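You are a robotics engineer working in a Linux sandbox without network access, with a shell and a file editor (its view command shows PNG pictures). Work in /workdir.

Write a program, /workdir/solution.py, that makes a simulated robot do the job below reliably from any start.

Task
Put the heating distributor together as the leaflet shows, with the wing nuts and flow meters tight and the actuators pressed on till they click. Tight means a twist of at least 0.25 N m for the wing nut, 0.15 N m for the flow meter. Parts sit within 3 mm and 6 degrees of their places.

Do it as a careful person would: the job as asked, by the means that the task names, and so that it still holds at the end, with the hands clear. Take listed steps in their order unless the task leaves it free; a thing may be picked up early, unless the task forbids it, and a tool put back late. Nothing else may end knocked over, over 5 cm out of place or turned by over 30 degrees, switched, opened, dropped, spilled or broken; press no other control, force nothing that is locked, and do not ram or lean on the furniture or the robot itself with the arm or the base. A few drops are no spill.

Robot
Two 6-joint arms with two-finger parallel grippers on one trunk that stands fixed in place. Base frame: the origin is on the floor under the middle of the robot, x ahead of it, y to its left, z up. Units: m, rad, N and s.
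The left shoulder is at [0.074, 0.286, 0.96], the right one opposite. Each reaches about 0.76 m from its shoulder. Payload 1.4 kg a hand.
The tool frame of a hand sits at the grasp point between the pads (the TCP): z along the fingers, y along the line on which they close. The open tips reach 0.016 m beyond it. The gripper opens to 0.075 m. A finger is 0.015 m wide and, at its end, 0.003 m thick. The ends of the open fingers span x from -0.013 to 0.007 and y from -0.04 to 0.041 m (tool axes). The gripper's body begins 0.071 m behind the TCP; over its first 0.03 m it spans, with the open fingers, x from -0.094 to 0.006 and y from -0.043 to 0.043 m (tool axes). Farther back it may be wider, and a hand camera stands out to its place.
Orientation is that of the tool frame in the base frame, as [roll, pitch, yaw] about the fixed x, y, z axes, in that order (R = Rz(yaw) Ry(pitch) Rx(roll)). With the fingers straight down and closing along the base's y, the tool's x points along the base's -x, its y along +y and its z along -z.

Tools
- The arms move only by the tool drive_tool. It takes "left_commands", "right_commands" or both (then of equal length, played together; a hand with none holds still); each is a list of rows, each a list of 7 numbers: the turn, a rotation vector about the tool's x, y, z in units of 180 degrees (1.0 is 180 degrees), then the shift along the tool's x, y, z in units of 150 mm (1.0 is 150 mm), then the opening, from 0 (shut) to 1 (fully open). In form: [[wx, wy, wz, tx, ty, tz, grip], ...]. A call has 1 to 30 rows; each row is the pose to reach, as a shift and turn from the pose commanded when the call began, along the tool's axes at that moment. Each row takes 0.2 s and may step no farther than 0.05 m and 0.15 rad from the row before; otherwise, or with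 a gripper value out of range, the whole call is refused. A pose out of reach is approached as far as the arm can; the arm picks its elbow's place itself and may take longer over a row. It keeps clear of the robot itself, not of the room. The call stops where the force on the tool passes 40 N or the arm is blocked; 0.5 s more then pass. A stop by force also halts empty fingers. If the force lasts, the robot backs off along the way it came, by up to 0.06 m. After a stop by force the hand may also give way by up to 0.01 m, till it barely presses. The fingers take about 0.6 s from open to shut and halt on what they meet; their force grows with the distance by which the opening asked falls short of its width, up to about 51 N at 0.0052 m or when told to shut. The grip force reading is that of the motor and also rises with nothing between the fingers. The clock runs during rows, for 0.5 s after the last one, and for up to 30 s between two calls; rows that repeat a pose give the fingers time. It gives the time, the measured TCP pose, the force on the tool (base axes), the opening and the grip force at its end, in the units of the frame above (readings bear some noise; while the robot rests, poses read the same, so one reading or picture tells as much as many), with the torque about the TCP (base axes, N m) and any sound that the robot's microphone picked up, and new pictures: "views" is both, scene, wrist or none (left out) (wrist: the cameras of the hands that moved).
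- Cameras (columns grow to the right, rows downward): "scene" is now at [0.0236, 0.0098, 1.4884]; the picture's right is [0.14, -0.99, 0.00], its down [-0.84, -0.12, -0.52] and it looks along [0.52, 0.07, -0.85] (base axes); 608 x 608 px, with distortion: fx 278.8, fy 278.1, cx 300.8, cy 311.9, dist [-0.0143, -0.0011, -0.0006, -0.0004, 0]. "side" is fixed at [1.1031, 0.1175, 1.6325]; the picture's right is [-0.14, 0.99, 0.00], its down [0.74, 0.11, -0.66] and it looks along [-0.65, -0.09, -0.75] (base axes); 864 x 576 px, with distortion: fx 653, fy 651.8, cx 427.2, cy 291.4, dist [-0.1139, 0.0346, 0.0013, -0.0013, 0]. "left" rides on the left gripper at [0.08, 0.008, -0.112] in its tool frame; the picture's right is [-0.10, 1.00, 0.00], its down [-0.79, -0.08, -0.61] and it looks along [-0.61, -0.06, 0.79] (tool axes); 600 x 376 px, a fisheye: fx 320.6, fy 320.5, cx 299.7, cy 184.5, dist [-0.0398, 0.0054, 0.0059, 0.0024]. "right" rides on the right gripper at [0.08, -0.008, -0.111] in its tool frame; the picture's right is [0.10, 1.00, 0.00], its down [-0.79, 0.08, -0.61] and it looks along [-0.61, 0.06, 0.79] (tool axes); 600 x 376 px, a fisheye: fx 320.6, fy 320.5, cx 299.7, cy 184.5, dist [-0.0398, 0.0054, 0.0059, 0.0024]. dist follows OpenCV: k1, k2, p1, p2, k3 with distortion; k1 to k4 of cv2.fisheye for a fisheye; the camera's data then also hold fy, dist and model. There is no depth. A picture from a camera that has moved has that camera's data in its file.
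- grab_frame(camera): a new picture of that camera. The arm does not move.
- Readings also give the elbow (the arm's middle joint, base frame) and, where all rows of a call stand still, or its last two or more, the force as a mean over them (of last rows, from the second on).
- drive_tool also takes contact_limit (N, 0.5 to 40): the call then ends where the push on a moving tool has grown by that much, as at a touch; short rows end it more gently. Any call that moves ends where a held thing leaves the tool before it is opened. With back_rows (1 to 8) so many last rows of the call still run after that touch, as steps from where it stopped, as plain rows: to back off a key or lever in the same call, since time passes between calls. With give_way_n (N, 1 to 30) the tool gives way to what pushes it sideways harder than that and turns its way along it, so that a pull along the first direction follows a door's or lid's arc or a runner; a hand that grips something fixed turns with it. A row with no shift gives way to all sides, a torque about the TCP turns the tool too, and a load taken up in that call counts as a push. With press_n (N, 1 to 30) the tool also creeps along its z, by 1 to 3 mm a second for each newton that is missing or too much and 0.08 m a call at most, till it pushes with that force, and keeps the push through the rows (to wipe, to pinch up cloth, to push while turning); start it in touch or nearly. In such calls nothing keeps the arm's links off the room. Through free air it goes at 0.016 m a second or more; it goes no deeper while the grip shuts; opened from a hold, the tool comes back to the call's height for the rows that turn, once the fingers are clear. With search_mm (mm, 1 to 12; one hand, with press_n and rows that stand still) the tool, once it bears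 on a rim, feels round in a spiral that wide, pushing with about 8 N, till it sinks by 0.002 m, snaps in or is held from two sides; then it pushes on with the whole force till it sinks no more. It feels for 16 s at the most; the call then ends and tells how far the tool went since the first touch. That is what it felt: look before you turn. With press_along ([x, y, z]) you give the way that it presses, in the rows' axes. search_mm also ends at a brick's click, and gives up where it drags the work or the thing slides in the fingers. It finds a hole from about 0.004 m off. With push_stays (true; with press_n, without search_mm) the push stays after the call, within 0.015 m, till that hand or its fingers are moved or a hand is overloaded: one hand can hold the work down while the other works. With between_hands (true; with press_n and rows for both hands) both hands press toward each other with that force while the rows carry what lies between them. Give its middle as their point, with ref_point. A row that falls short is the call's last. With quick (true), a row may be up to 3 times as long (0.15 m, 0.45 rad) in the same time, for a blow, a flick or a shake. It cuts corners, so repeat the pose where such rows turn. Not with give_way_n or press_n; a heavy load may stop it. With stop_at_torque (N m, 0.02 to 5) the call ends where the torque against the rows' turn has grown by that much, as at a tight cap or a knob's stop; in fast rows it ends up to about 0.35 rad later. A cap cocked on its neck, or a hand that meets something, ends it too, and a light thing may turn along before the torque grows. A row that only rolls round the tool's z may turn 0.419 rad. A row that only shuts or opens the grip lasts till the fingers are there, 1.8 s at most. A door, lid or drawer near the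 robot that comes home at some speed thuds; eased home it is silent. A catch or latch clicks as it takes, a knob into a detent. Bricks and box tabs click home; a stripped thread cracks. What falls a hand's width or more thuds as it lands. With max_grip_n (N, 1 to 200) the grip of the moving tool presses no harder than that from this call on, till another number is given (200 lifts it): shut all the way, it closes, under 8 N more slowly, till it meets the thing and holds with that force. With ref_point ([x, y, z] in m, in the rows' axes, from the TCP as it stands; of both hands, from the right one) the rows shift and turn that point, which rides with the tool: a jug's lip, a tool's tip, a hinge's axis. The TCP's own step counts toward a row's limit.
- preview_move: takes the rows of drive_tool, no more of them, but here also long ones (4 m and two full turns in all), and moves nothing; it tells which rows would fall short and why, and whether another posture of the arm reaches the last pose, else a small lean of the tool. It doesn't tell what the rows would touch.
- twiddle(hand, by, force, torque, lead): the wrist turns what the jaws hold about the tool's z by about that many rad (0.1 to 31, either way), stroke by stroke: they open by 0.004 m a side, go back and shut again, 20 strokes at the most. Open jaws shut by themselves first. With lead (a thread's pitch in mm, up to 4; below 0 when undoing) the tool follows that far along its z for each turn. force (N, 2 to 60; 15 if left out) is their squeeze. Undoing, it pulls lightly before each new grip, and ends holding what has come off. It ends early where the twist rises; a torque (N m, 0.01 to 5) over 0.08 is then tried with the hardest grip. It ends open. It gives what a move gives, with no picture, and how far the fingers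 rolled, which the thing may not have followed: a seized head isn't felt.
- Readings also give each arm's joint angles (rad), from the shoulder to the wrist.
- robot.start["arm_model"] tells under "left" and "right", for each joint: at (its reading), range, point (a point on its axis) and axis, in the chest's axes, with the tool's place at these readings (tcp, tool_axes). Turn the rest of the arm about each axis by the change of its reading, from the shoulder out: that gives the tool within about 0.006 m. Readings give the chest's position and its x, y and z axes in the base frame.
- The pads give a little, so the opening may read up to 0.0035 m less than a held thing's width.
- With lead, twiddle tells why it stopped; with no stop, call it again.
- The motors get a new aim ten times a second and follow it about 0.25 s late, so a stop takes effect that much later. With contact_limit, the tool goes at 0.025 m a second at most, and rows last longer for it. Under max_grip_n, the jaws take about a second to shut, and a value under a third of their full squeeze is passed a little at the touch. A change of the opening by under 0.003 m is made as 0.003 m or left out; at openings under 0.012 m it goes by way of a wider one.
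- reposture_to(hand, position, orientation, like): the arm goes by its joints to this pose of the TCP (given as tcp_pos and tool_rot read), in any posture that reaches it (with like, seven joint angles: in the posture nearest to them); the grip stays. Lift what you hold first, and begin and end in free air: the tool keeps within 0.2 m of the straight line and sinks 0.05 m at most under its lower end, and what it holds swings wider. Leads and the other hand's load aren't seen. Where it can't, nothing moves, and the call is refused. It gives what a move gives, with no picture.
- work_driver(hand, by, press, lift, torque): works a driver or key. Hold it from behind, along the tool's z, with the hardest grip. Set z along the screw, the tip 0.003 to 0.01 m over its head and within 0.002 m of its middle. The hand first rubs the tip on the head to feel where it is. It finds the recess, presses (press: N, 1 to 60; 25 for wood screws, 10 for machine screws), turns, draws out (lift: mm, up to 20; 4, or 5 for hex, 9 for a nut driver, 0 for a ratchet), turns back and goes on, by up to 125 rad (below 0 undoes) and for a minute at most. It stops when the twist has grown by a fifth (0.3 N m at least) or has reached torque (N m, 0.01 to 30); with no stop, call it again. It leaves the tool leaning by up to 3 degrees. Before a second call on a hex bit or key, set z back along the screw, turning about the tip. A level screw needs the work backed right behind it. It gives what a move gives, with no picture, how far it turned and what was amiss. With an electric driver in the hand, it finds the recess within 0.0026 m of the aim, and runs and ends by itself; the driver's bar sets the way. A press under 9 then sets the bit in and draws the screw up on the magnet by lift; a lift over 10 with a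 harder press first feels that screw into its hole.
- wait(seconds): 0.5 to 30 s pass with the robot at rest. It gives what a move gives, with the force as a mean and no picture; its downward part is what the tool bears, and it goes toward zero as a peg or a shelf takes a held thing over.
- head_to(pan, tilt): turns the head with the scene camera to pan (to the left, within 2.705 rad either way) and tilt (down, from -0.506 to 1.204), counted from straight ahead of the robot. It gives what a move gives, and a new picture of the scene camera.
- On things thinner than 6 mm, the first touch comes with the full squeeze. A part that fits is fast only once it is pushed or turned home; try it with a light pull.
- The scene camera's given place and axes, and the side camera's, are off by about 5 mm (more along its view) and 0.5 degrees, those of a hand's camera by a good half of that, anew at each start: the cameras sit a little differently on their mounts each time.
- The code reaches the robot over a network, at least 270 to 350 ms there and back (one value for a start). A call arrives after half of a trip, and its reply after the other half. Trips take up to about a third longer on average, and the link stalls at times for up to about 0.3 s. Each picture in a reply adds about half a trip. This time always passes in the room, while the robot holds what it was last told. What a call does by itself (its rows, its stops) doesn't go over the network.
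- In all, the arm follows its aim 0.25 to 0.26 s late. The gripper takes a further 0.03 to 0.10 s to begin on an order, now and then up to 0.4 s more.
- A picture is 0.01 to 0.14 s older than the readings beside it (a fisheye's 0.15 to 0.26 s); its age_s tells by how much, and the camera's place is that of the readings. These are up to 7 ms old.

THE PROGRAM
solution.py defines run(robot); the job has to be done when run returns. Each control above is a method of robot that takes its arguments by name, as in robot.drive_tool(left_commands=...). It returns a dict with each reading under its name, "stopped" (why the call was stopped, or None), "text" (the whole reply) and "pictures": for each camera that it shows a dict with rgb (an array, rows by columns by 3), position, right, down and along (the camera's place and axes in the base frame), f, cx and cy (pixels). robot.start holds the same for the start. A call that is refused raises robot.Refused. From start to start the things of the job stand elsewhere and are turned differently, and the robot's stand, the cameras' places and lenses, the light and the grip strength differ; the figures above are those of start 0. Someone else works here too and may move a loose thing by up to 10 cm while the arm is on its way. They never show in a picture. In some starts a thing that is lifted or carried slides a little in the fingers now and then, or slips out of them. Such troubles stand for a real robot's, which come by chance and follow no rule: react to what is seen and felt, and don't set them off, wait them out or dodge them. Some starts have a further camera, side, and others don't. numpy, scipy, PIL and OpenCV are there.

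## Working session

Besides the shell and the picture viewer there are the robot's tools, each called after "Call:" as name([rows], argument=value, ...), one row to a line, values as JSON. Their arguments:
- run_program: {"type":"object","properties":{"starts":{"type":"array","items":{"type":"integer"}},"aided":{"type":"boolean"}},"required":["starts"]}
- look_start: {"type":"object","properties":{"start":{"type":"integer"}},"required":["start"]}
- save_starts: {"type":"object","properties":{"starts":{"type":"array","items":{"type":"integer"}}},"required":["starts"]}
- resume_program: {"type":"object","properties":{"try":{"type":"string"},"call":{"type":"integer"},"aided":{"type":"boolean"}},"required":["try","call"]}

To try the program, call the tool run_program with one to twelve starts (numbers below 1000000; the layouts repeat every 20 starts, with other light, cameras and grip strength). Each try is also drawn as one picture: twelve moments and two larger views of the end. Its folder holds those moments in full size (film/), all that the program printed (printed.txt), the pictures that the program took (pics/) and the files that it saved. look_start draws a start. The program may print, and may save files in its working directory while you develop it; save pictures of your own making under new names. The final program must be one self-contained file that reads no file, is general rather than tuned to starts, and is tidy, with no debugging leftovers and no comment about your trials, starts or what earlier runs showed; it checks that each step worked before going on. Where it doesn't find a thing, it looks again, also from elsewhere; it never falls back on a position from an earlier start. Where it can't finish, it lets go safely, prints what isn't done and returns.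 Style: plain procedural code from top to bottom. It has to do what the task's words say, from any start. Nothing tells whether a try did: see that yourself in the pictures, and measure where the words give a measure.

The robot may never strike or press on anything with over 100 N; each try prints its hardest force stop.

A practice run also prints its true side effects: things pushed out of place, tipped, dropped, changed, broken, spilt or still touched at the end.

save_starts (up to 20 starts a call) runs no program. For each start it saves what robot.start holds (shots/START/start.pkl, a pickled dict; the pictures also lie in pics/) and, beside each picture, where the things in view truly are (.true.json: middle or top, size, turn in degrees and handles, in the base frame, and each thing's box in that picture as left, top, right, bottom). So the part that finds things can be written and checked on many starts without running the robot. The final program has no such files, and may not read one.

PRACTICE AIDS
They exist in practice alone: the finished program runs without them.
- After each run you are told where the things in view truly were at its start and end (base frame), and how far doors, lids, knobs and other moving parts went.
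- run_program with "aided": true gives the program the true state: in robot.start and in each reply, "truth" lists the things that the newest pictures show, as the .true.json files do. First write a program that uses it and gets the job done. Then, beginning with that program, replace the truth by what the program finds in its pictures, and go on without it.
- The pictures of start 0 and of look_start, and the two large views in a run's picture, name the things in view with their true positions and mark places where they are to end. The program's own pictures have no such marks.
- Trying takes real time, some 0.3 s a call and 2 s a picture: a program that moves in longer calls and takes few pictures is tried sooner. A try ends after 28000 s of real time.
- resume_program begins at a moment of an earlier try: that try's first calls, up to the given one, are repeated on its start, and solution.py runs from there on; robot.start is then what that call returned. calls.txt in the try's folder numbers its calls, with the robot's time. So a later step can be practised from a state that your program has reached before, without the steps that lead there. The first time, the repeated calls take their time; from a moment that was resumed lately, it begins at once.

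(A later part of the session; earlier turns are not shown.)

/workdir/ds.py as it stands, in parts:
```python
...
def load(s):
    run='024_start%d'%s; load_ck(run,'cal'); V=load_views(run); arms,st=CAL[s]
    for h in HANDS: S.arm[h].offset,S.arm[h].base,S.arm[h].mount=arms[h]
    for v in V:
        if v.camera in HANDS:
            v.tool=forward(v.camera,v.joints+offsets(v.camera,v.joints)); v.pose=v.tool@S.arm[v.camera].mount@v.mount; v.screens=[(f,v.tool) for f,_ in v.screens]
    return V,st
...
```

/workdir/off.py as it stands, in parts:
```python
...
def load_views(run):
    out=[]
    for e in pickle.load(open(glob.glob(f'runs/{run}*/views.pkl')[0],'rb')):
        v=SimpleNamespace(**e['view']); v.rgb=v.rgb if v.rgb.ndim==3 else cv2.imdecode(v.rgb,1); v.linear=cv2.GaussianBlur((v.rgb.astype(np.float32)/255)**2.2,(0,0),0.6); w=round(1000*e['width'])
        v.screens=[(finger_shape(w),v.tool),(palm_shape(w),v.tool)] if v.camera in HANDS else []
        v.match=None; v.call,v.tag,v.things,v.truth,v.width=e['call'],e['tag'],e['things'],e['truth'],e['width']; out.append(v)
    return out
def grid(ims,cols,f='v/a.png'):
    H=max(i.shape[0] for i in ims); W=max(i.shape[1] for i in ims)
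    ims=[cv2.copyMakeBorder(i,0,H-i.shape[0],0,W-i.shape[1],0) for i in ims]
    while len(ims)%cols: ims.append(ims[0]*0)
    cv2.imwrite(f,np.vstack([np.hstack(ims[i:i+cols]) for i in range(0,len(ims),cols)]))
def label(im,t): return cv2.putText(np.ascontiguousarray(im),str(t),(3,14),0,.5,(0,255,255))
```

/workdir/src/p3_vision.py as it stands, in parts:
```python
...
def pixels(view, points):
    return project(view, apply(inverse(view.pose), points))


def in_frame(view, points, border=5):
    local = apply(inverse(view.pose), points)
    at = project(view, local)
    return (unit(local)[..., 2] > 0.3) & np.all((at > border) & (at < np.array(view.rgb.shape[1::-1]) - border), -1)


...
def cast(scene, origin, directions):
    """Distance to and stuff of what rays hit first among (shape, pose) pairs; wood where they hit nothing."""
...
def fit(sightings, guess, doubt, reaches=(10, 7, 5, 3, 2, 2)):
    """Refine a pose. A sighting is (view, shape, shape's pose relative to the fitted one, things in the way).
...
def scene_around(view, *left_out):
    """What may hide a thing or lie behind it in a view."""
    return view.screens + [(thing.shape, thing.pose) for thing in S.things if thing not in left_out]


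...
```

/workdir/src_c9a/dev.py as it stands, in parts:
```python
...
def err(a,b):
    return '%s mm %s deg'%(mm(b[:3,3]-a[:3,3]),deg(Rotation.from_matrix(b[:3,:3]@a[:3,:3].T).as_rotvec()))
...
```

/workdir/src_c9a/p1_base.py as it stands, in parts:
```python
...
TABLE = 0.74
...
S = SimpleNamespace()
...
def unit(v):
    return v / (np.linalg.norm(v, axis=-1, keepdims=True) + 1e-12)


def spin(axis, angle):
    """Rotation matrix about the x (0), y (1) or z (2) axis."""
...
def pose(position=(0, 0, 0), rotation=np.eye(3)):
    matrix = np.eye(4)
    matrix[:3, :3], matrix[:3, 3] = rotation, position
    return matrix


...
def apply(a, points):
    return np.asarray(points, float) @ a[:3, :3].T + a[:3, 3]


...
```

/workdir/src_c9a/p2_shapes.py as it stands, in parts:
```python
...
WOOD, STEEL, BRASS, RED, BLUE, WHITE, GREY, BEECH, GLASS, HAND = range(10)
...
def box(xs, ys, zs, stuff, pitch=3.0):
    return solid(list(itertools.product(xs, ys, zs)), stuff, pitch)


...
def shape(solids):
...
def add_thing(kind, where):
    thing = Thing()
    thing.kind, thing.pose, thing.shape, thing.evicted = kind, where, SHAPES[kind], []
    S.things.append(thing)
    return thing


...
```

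View /workdir/v/b.png

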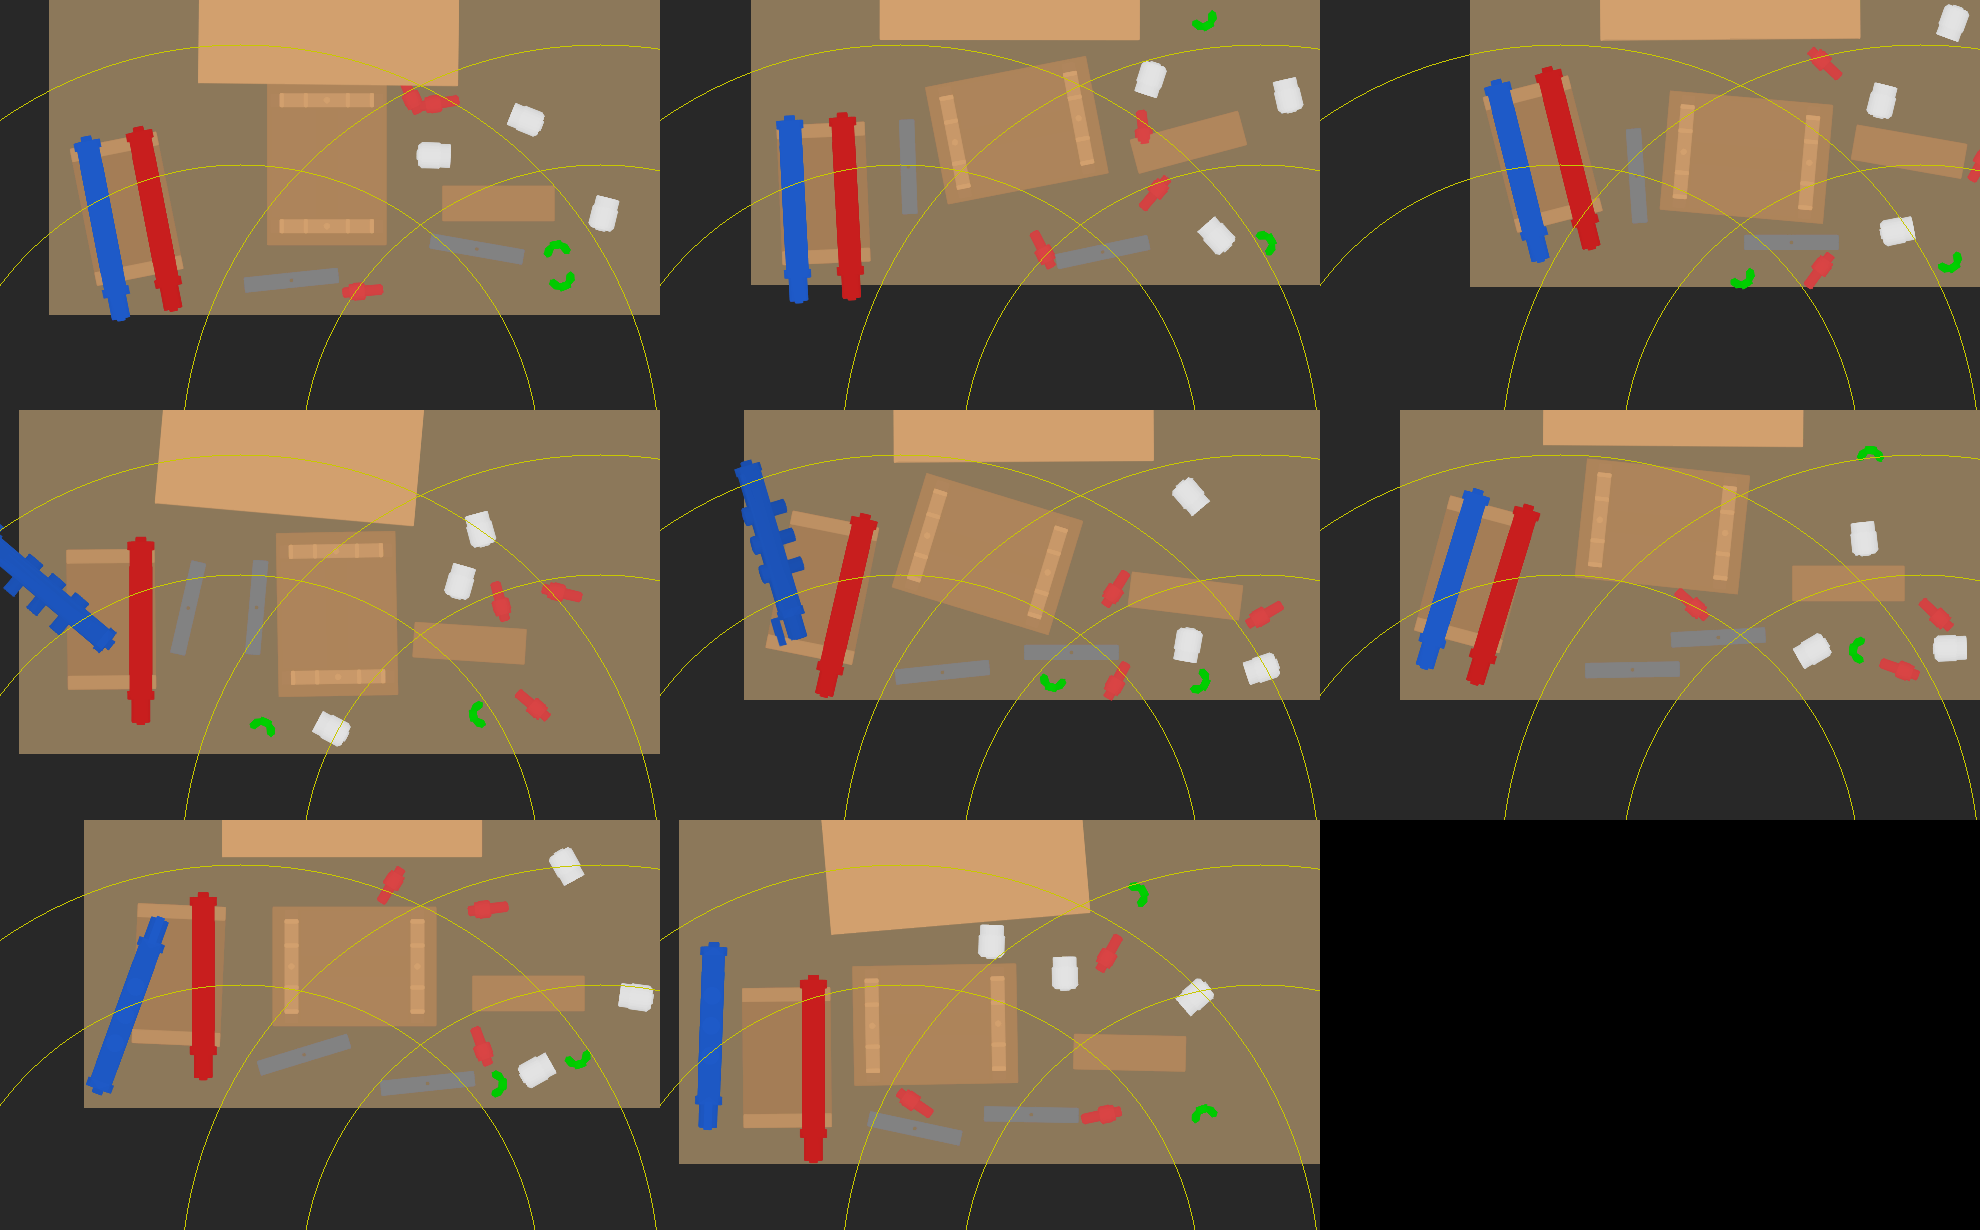

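```bash
cd /workdir && ls shots/12/pics shots/15/pics | head -30; ls runs | tr '\n' ' '; OMP_NUM_THREADS=1 python3 - <<'E'
from off import *
import json
for s in (12,15,19,10,14):
    for f in sorted(glob.glob(f'shots/{s}/pics/*scene*.true.json')):
        for t in json.load(open(f))['things']:
            if 'blue' in t['name'] or 'rest' in t['name']: print(s,t['name'],t['centre'],t['yaw'],t['tilt'],t.get('size'))
ims=[]
for s in (112,115):
    V=load_views('024_start%d'%s)
    sel=[v for v in V if v.camera=='left' and any(k=='blue bar' and in_frame(v,P[:3,3]) and np.linalg.norm(P[:3,3]-v.pose[:3,3])<.36 for k,P in v.things)]
    print(s,[(v.call,v.tag) for v in sel])
    ims+=[label(v.rgb[:,:,::-1].copy(),s) for v in sel[-2:]]+[label(cv2.resize(V[0].rgb[100:476,0:400,::-1],None,fx=1,fy=1),s)]
grid(ims,3,'v/b.png')
E
```

```text
shots/12/pics:
000_left.json
000_left.png
000_left.true.json
000_right.json
000_right.png
000_right.true.json
000_scene.json
000_scene.png
000_scene.true.json
000_side.json
000_side.png
000_side.true.json

shots/15/pics:
000_left.json
000_left.png
000_left.true.json
000_right.json
000_right.png
000_right.true.json
000_scene.json
000_scene.png
000_scene.true.json
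000_side.json
000_side.png
000_side.true.json
002_start0 003_start5 004_start5 005_start5 006_start1 006_start25 006_start3 007_start5 008_start5 009_start5 010_start5 011_start5 012_start5 013_start5 014_start5 015_start5 016_start5 017_start5 018_start5 019_start45 020_start45 021_start45 022_start3 023_start3 024_start100 024_start102 024_start104 024_start107 024_start108 024_start110 024_start112 024_start115 024_start116 024_start119 025_start3 026_start3 027_start3 028_start3 029_start3 030_start13 030_start6 031_start13 032_start13 033_start13 034_start13 035_start13 036_start13 037_start13 038_start13 039_start13 040_start13 041_start13 042_start0 042_start13 042_start14 042_start3 12 blue return bar [0.528, 0.618, 0.76] -130.0 93 [0.31, 0.042, 0.076]
15 blue return bar [0.609, 0.513, 0.765] 16.0 73 [0.31, 0.042, 0.076]
19 blue return bar [0.525, 0.486, 0.782] 160.0 3 [0.31, 0.042, 0.076]
19 bar rest [0.574, 0.406, 0.76] 0.0 0 [0.23, 0.144, 0.04]
10 blue return bar [0.474, 0.616, 0.778] -2.0 0 [0.31, 0.042, 0.076]
14 blue return bar [0.461, 0.553, 0.778] 177.0 0 [0.31, 0.042, 0.076]
112 [(55, 'part'), (57, 'part')]
115 [(55, 'part')]
```

View /workdir/v/b.png

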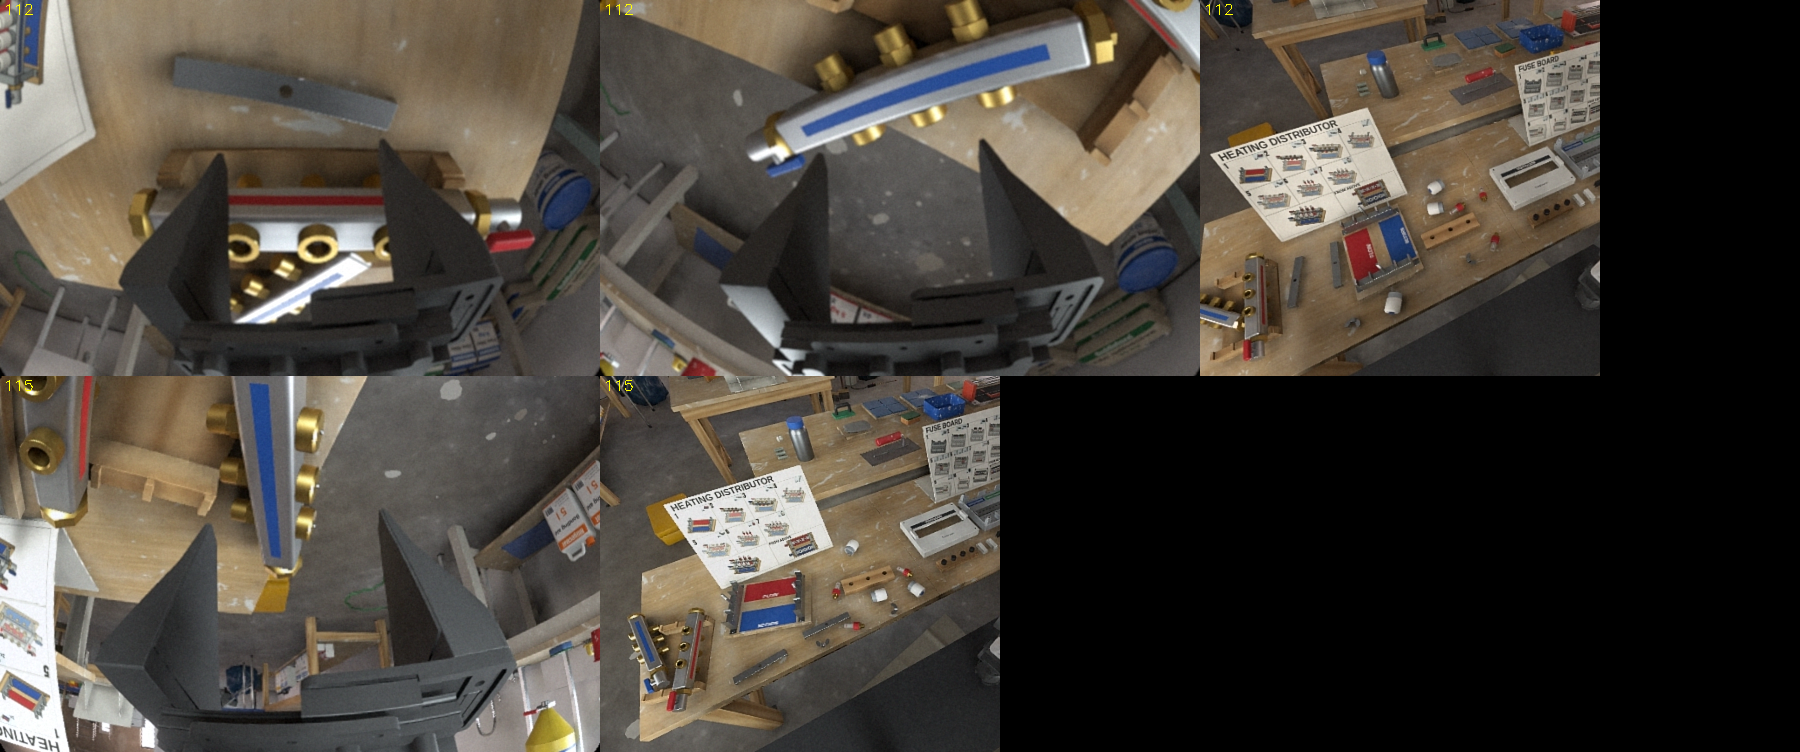

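```bash
cd /workdir && cat v/kin.txt | cut -c1-140 | head -100; OMP_NUM_THREADS=1 python3 - <<'E'
from off import *
V=load_views('042_start13')
ims=[]
def rest2():
    solids=[box((-115, 115), (-72, 72), (0, 8), BEECH)]
    for side in (-1,1):
        solids+=[box((side * 95, side * 115), (-72, 72), (0, 34), BEECH)]
        solids+=[box((side * 95, side * 115), (y-2,y+2), (34, 42), BEECH) for y in (-64,-24,24,64)]
    return shape(solids)
F=rest2()
for c in (541,590,553,545):
    v=[v for v in V if v.call>=c][0]
    P=dict(v.things)['rest']
    sc=2.5
    im=cv2.resize(v.rgb[:,:,::-1],None,fx=sc,fy=sc,interpolation=cv2.INTER_CUBIC)
    u=pixels(v,apply(P,F.corners)); lo=(u.min(0)*sc-30).astype(int).clip(0); hi=(u.max(0)*sc+30).astype(int)
    ims.append(im[lo[1]:hi[1],lo[0]:hi[0]][:700,:900])
grid(ims,2,'v/b.png')
E
```

```text
(no output)
```

View /workdir/v/b.png

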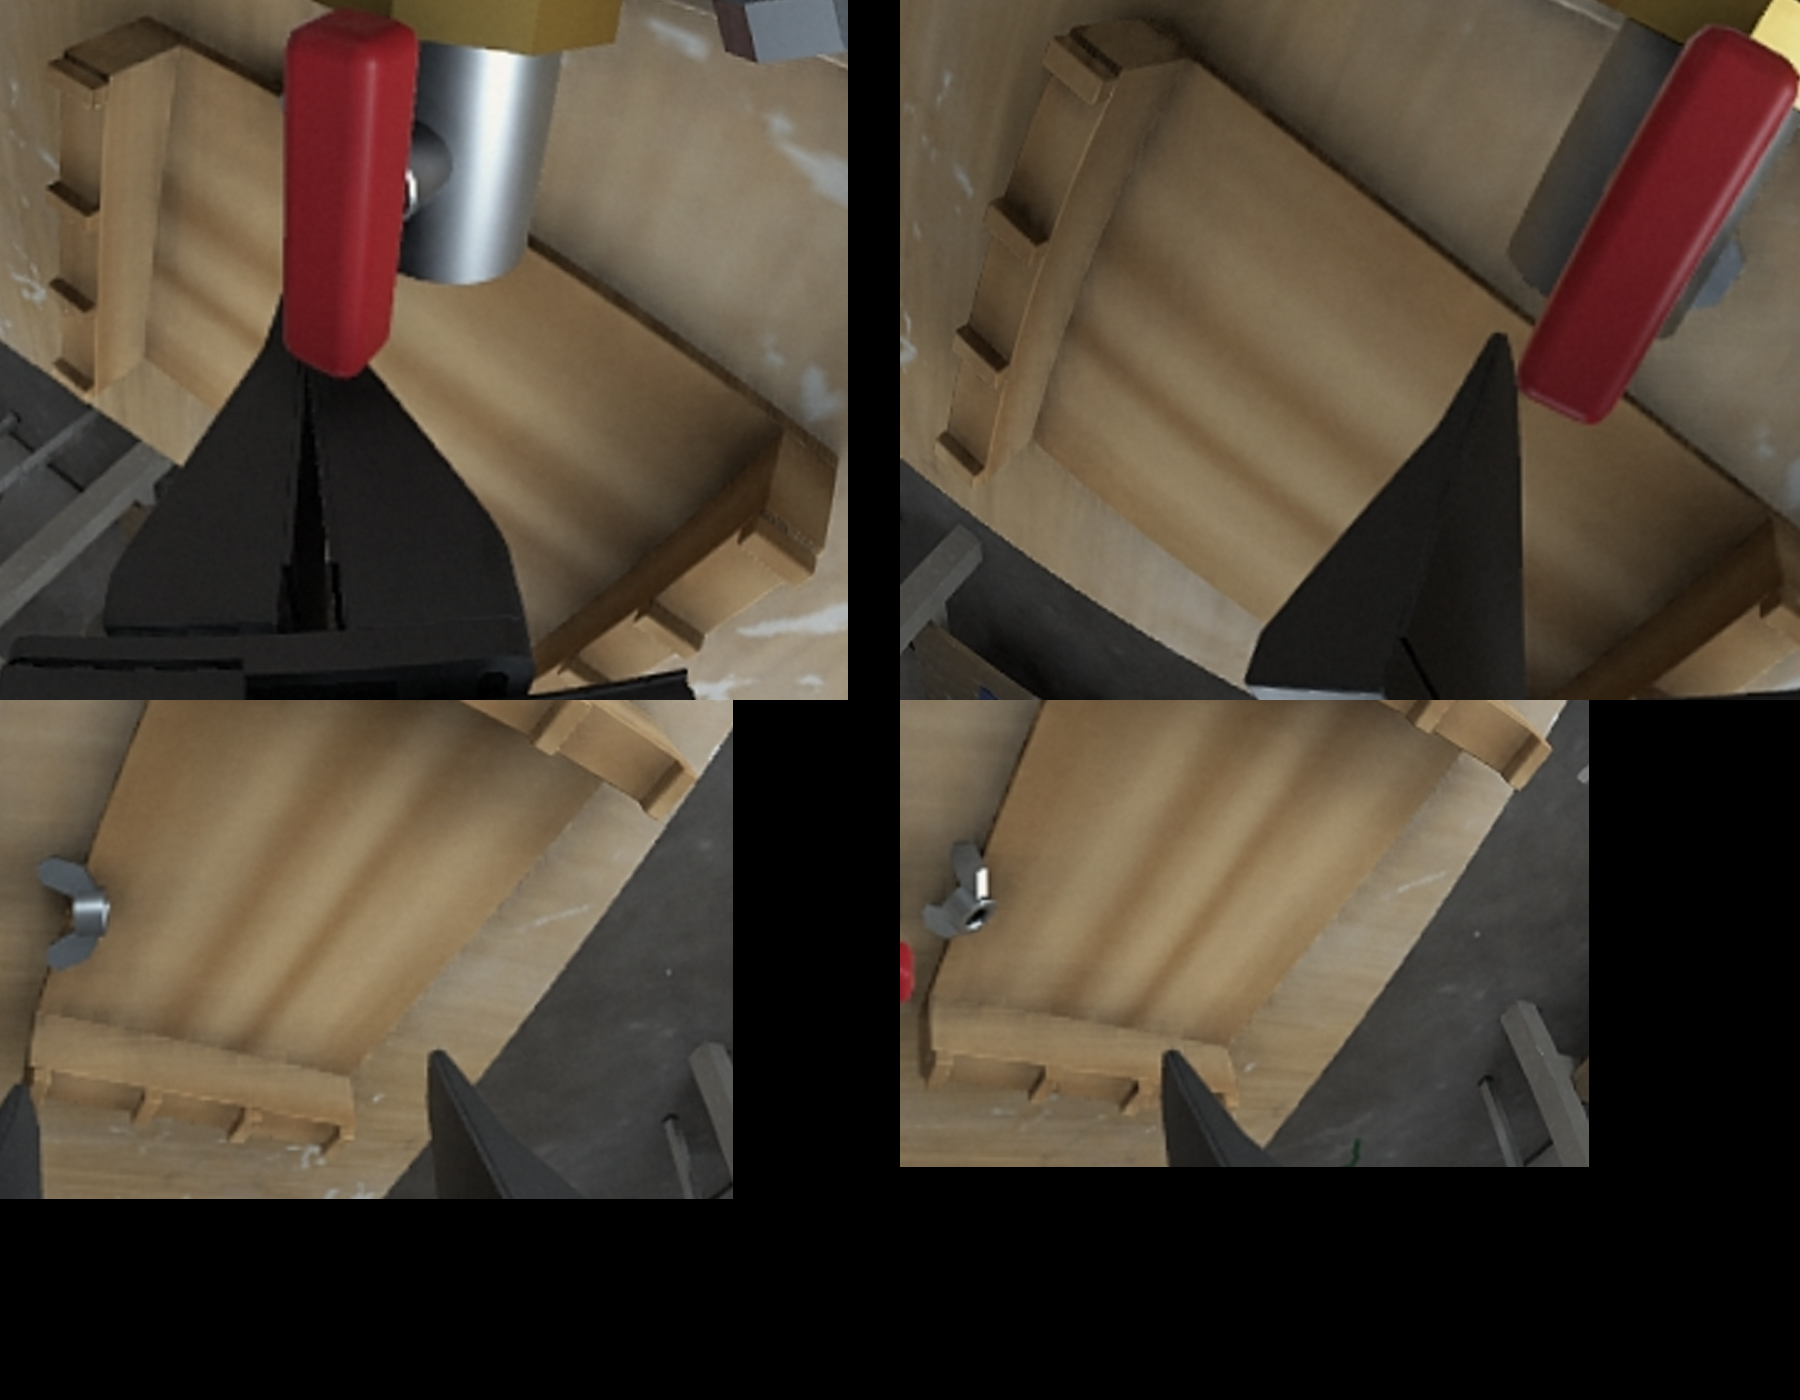

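```bash
cd /workdir && cat > r3.py <<'E'
from off import *
V=load_views('042_start13')
ims=[]
def rest2(pl=4,h=30,top=40,ys=((18,24),(64,70)),w=72):
    solids=[box((-115, 115), (-w, w), (0, pl), BEECH)]
    for side in (-1,1):
        solids+=[box((side * 95, side * 115), (-w, w), (0, h), BEECH)]
        solids+=[box((side * 95, side * 115), (s*a,s*b), (h, top), BEECH) for a,b in ys for s in(-1,1)]
    return shape(solids)
F=rest2()
for c in (541,590,553,459):
    v=[v for v in V if v.call>=c][0]
    P0=dict(v.things)['rest']
    t=[t for t in v.truth if t['name']=='bar rest'][0]; P=pose([*t['centre'][:2],TABLE],spin(2,np.radians(t['yaw'])))
    print(t['centre'],t['yaw'],err(P,P0),[(x['centre'],x['yaw']) for x in V[0].truth if 'bar' in x['name']])
    S.things=[]
    for k,Q in v.things:
        if k!='rest': add_thing(k,Q)
    f=fit([(v,F,np.eye(4),scene_around(v))],P,(.003,.003,.002,.01,.01,.02),(6,4,3,2,2)); print(f.share,f.hits,err(P,f.pose)); P=f.pose
    sc=2.5
    im=cv2.resize(v.rgb[:,:,::-1],None,fx=sc,fy=sc,interpolation=cv2.INTER_CUBIC)
    pts=apply(P,F.edges[:,:3]); s=pts-v.pose[:3,3]
    vis=cast([(F,P)],v.pose[:3,3],unit(s))[0]>np.linalg.norm(s,axis=1)-.001
    for a,b in pixels(v,pts[vis]): cv2.circle(im,(int(((a+.5)*sc-.5)*16),int(((b+.5)*sc-.5)*16)),12,(0,255,0),-1,cv2.LINE_AA,4)
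    u=pixels(v,apply(P,F.corners)); lo=(u.min(0)*sc-30).astype(int).clip(0); hi=(u.max(0)*sc+30).astype(int)
    ims.append(im[lo[1]:hi[1],lo[0]:hi[0]][:600,:900])
grid(ims,2,'v/b.png')
E
OMP_NUM_THREADS=1 python3 r3.py | cut -c1-230
```

```text
[0.584, 0.485, 0.76] -10.0 [5.5 5.2 0. ] mm [-0.  -0.   1.5] deg [([0.561, 0.444, 0.788], -10.0), ([0.575, 0.531, 0.788], -10.0)]
0.6923076923076923 135 [1.7 0.1 0.2] mm [ 0.1 -0.1  0.6] deg
[0.584, 0.485, 0.76] -10.0 [5.5 5.2 0. ] mm [-0.  -0.   1.5] deg [([0.561, 0.444, 0.788], -10.0), ([0.575, 0.531, 0.788], -10.0)]
0.6944444444444444 150 [2.9 0.4 1.3] mm [-0.  -0.3  0.6] deg
[0.584, 0.485, 0.76] -10.0 [5.5 5.2 0. ] mm [-0.  -0.   1.5] deg [([0.561, 0.444, 0.788], -10.0), ([0.575, 0.531, 0.788], -10.0)]
0.6134453781512605 146 [1.4 1.5 2. ] mm [-0.4 -0.7  0. ] deg
[0.585, 0.485, 0.76] -10.0 [4.5 5.2 0. ] mm [-0.  -0.   1.5] deg [([0.561, 0.444, 0.788], -10.0), ([0.575, 0.531, 0.788], -10.0)]
0.8145695364238411 246 [-0.5  2.   0.4] mm [0.2 0.2 0.7] deg
```

View /workdir/v/b.png

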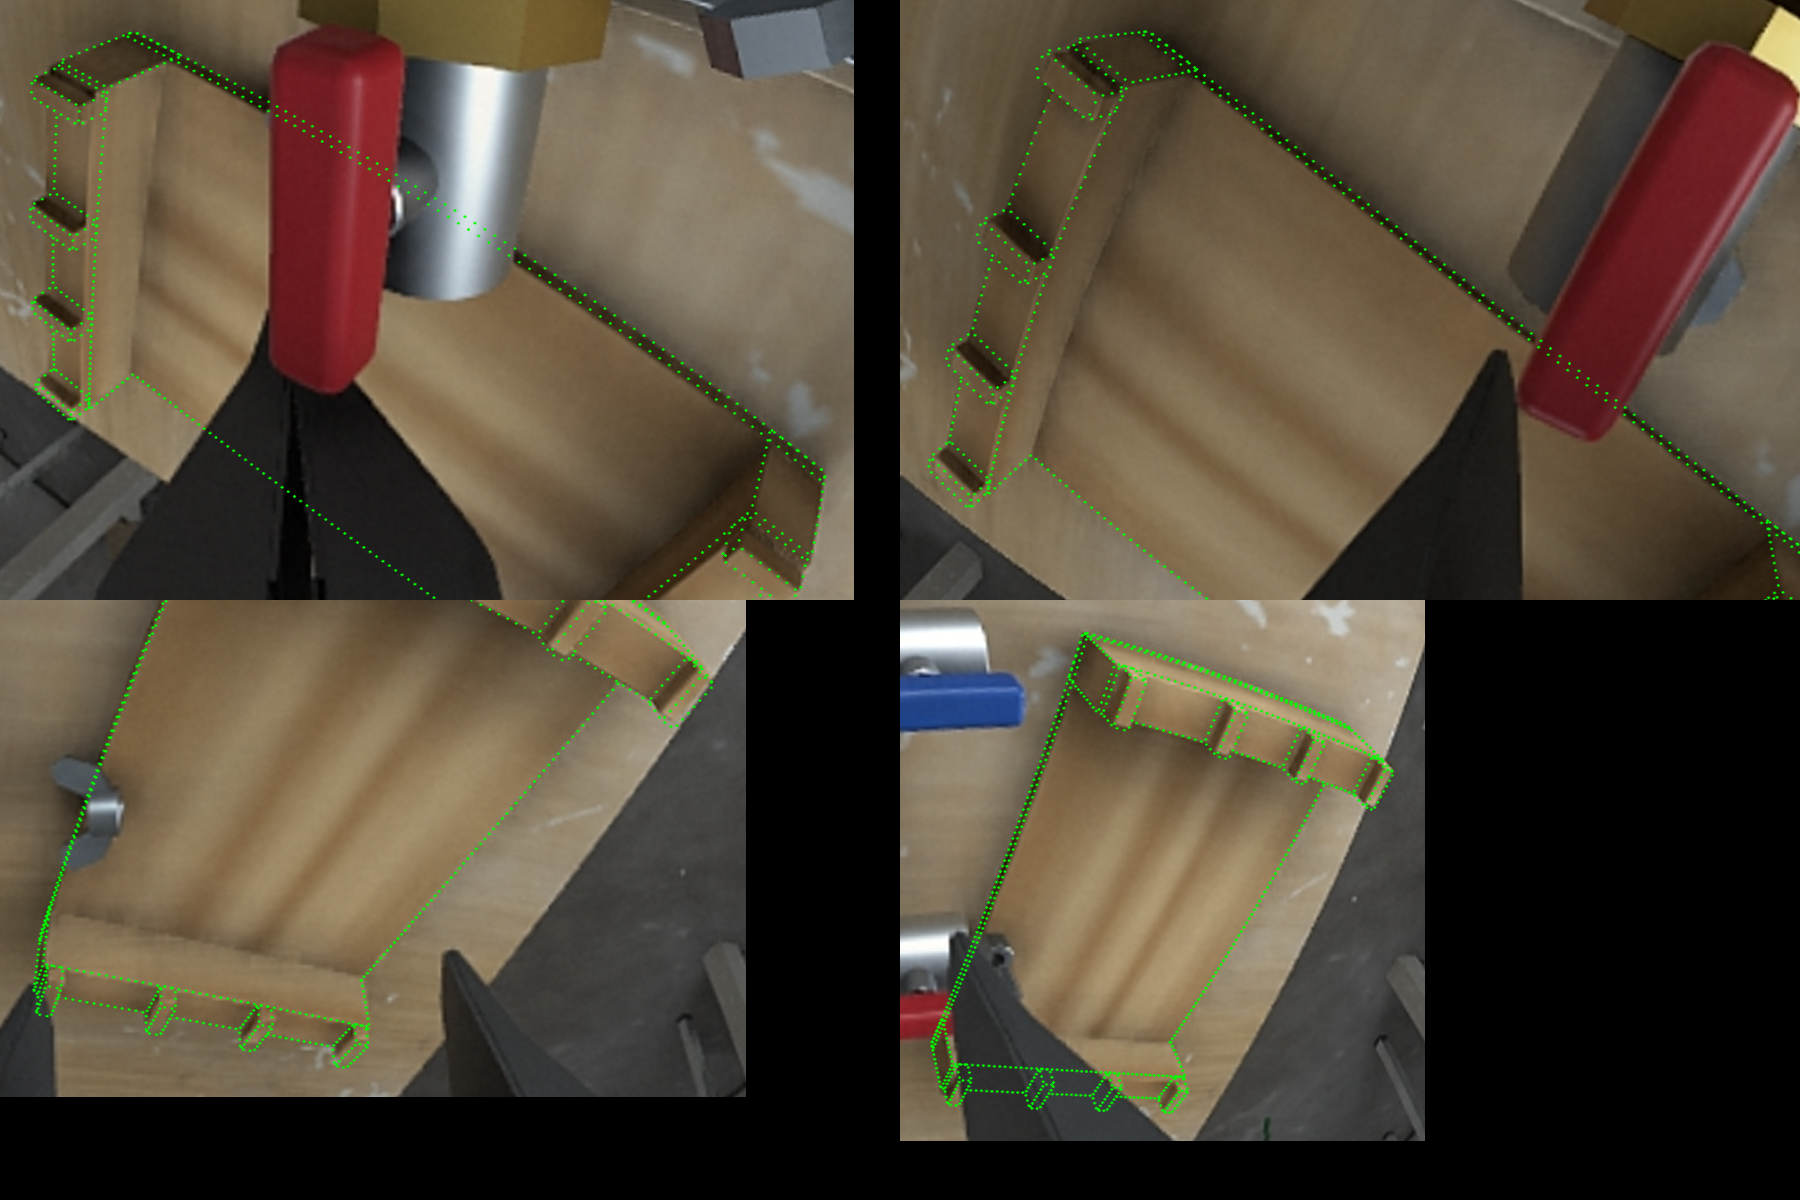

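```bash
cd /workdir; ls; cat v/kin.txt | cut -c1-170 | head -120
```

```text
b1.pkl
b1.py
b2.py
b3.py
build.py
bundle.py
c1.py
c2.py
c3.py
c4.py
c5.pkl
c5.py
c6.py
c7.pkl
c7.py
c8.pkl
c8.py
cal.pkl
cam0.py
d1.py
d2.pkl
d2.py
d3.py
d3_0.pkl
d3_1.pkl
ds.pkl
ds.py
dump.py
e1.py
e2.py
e3.py
exp.py
g1.py
g2.py
g3.py
g4.py
g5.py
g6.py
g7.py
g8.py
g9.py
h1.py
h1_0.pkl
h1_1.pkl
h2.py
h3.py
h4.py
h5.py
h6.py
id1.py
id2.py
id3.py
k.py
k1.py
kd.py
kin.py
kin.sh
lg.sh
lib0.py
log.txt
n1.py
n2.py
off.py
pan.py
pics
pl.py
q1.py
r1.py
r2.py
r3.py
rl.sh
runs
sheet.py
shots
solution.py
src
src_c7
src_c9a
start0
sub.py
sv.py
t.py
t1.py
t1.txt
t2.txt
v
vis0.py
z1.py
z2.py
layout 0 {}
  [0 2s] aside strap left False [0.37 0.22 0.74]
  end 815 calls 29 s
layout 2 {}
  [0 1s] aside actuator left False [ 0.3738 -0.1     0.7601]
  [19 2s] drag nut right 36.0 [-42.4 -42.4   0. ]
  [28 3s] aside nut right False [ 0.6008 -0.2253  0.7483]
  end 810 calls 36 s
layout 4 {}
  [0 2s] aside meter right True [ 0.61   -0.228   0.7531]
  [15 3s] aside meter left True [0.5823 0.324  0.7531]
  [254 12s] SETBACK there is no room to turn the nut
  QUIT
  end 254 calls 12 s
layout 6 {'holder': 0}
  [0 2s] aside meter left True [0.368  0.02   0.7531]
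  end 744 calls 28 s
layout 8 {}
  [0 1s] aside strap left False [0.43 0.18 0.74]
  [16 2s] aside actuator right False [ 0.4731 -0.4427  0.7601]
  [33 3s] drag meter right 42.0 [-42.4 -42.4   0. ]
  [42 4s] aside meter right False [ 0.506  -0.3677  0.7531]
   WHY actuator start [ 0.8  -0.35] r0.74 0 0 []
  [796 26s] drag actuator right 72.0 [-57.6  15.4   0. ]
  end 851 calls 28 s
layout 10 {}
  [0 1s] aside meter left False [ 0.324  -0.1677  0.7531]
  [19 3s] aside actuator left True [ 0.5427 -0.0731  0.7601]
   WHY nut start [ 0.71 -0.1 ] r0.68 0 0 []
  [223 9s] drag nut right 54.0 [-52. -30.   0.]
  [233 10s] drag nut right 36.0 [-58.  -15.5   0. ]
  end 743 calls 35 s
layout 12 {}
  [0 1s] aside nut left False [0.34   0.2894 0.7483]
  [16 1s] aside actuator left False [0.3137 0.38   0.7601]
   WHY blue bar start [0.54 0.64] r0.58 0 0 []
  [51 4s] SETBACK there is no way to take the blue bar
  QUIT
  end 51 calls 4 s
layout 14 {'holder': 0}
  [0 1s] aside meter left False [ 0.398  -0.1     0.7531]
  end 783 calls 30 s
layout 16 {}
  [0 1s] aside meter left False [0.458  0.22   0.7531]
   WHY nut start [ 0.76 -0.22] r0.71 2 0 [('-23.1', 'actuator', 'right', '60/98', 0.041), ('-23.9', 'actuator', 'right', '55/93', 0.041)]
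  [278 8s] drag nut right 54.0 [-52. -30.   0.]
  end 892 calls 24 s
layout 18 {'holder': 0}
  end 838 calls 24 s
layout 1 {'holder': 0}
  end 683 calls 31 s
layout 3 {'holder': 0}
  [0 2s] aside meter right True [ 0.55   -0.052   0.7531]
  end 734 calls 29 s
layout 5 {}
  [0 1s] aside meter left False [0.28   0.388  0.7531]
  [16 3s] aside meter right True [0.296  0.0877 0.7531]
  [37 3s] aside nut left False [0.4547 0.0108 0.7483]
  [53 4s] aside strap left False [0.28 0.54 0.74]
  end 790 calls 40 s
layout 7 {}
  [0 1s] aside strap left False [0.43 0.26 0.74]
  [16 2s] aside meter right True [ 0.488  -0.26    0.7531]
  [32 3s] aside actuator right True [ 0.5537 -0.34    0.7601]
   WHY nut start [ 0.8  -0.21] r0.74 0 0 []
  [253 9s] drag nut right 60.0 [-52.  30.   0.]
  [263 10s] drag nut right 48.0 [-58.  -15.5   0. ]
  end 955 calls 27 s
layout 9 {}
  [0 1s] aside meter right False [ 0.4    -0.372   0.7531]
  [16 2s] aside actuator right True [ 0.5931 -0.1573  0.7601]
  [31 3s] aside meter left True [0.3977 0.044  0.7531]
  end 797 calls 27 s
layout 11 {'holder': 0}
  end 753 calls 26 s
layout 13 {'holder': 0}
  end 713 calls 28 s
layout 15 {}
  [0 1s] aside meter right False [ 0.578  -0.26    0.7531]
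   WHY blue bar start [0.6  0.51] r0.58 2 1 [('0.7', 'table', 'left', '44/75', 0.027), ('-0.0', 'table', 'left', '48/79', 0.027)]
  [36 3s] SETBACK there is no way to take the blue bar
  QUIT
  end 36 calls 3 s
layout 17 {'holder': 0}
  end 763 calls 29 s
layout 19 {}
  [0 2s] aside meter right True [ 0.476  -0.3123  0.7531]
   WHY meter start [0.72 0.05] r0.71 0 0 []
  [591 15s] SETBACK there is no way to take the meter
  QUIT
  end 591 calls 15 s
```

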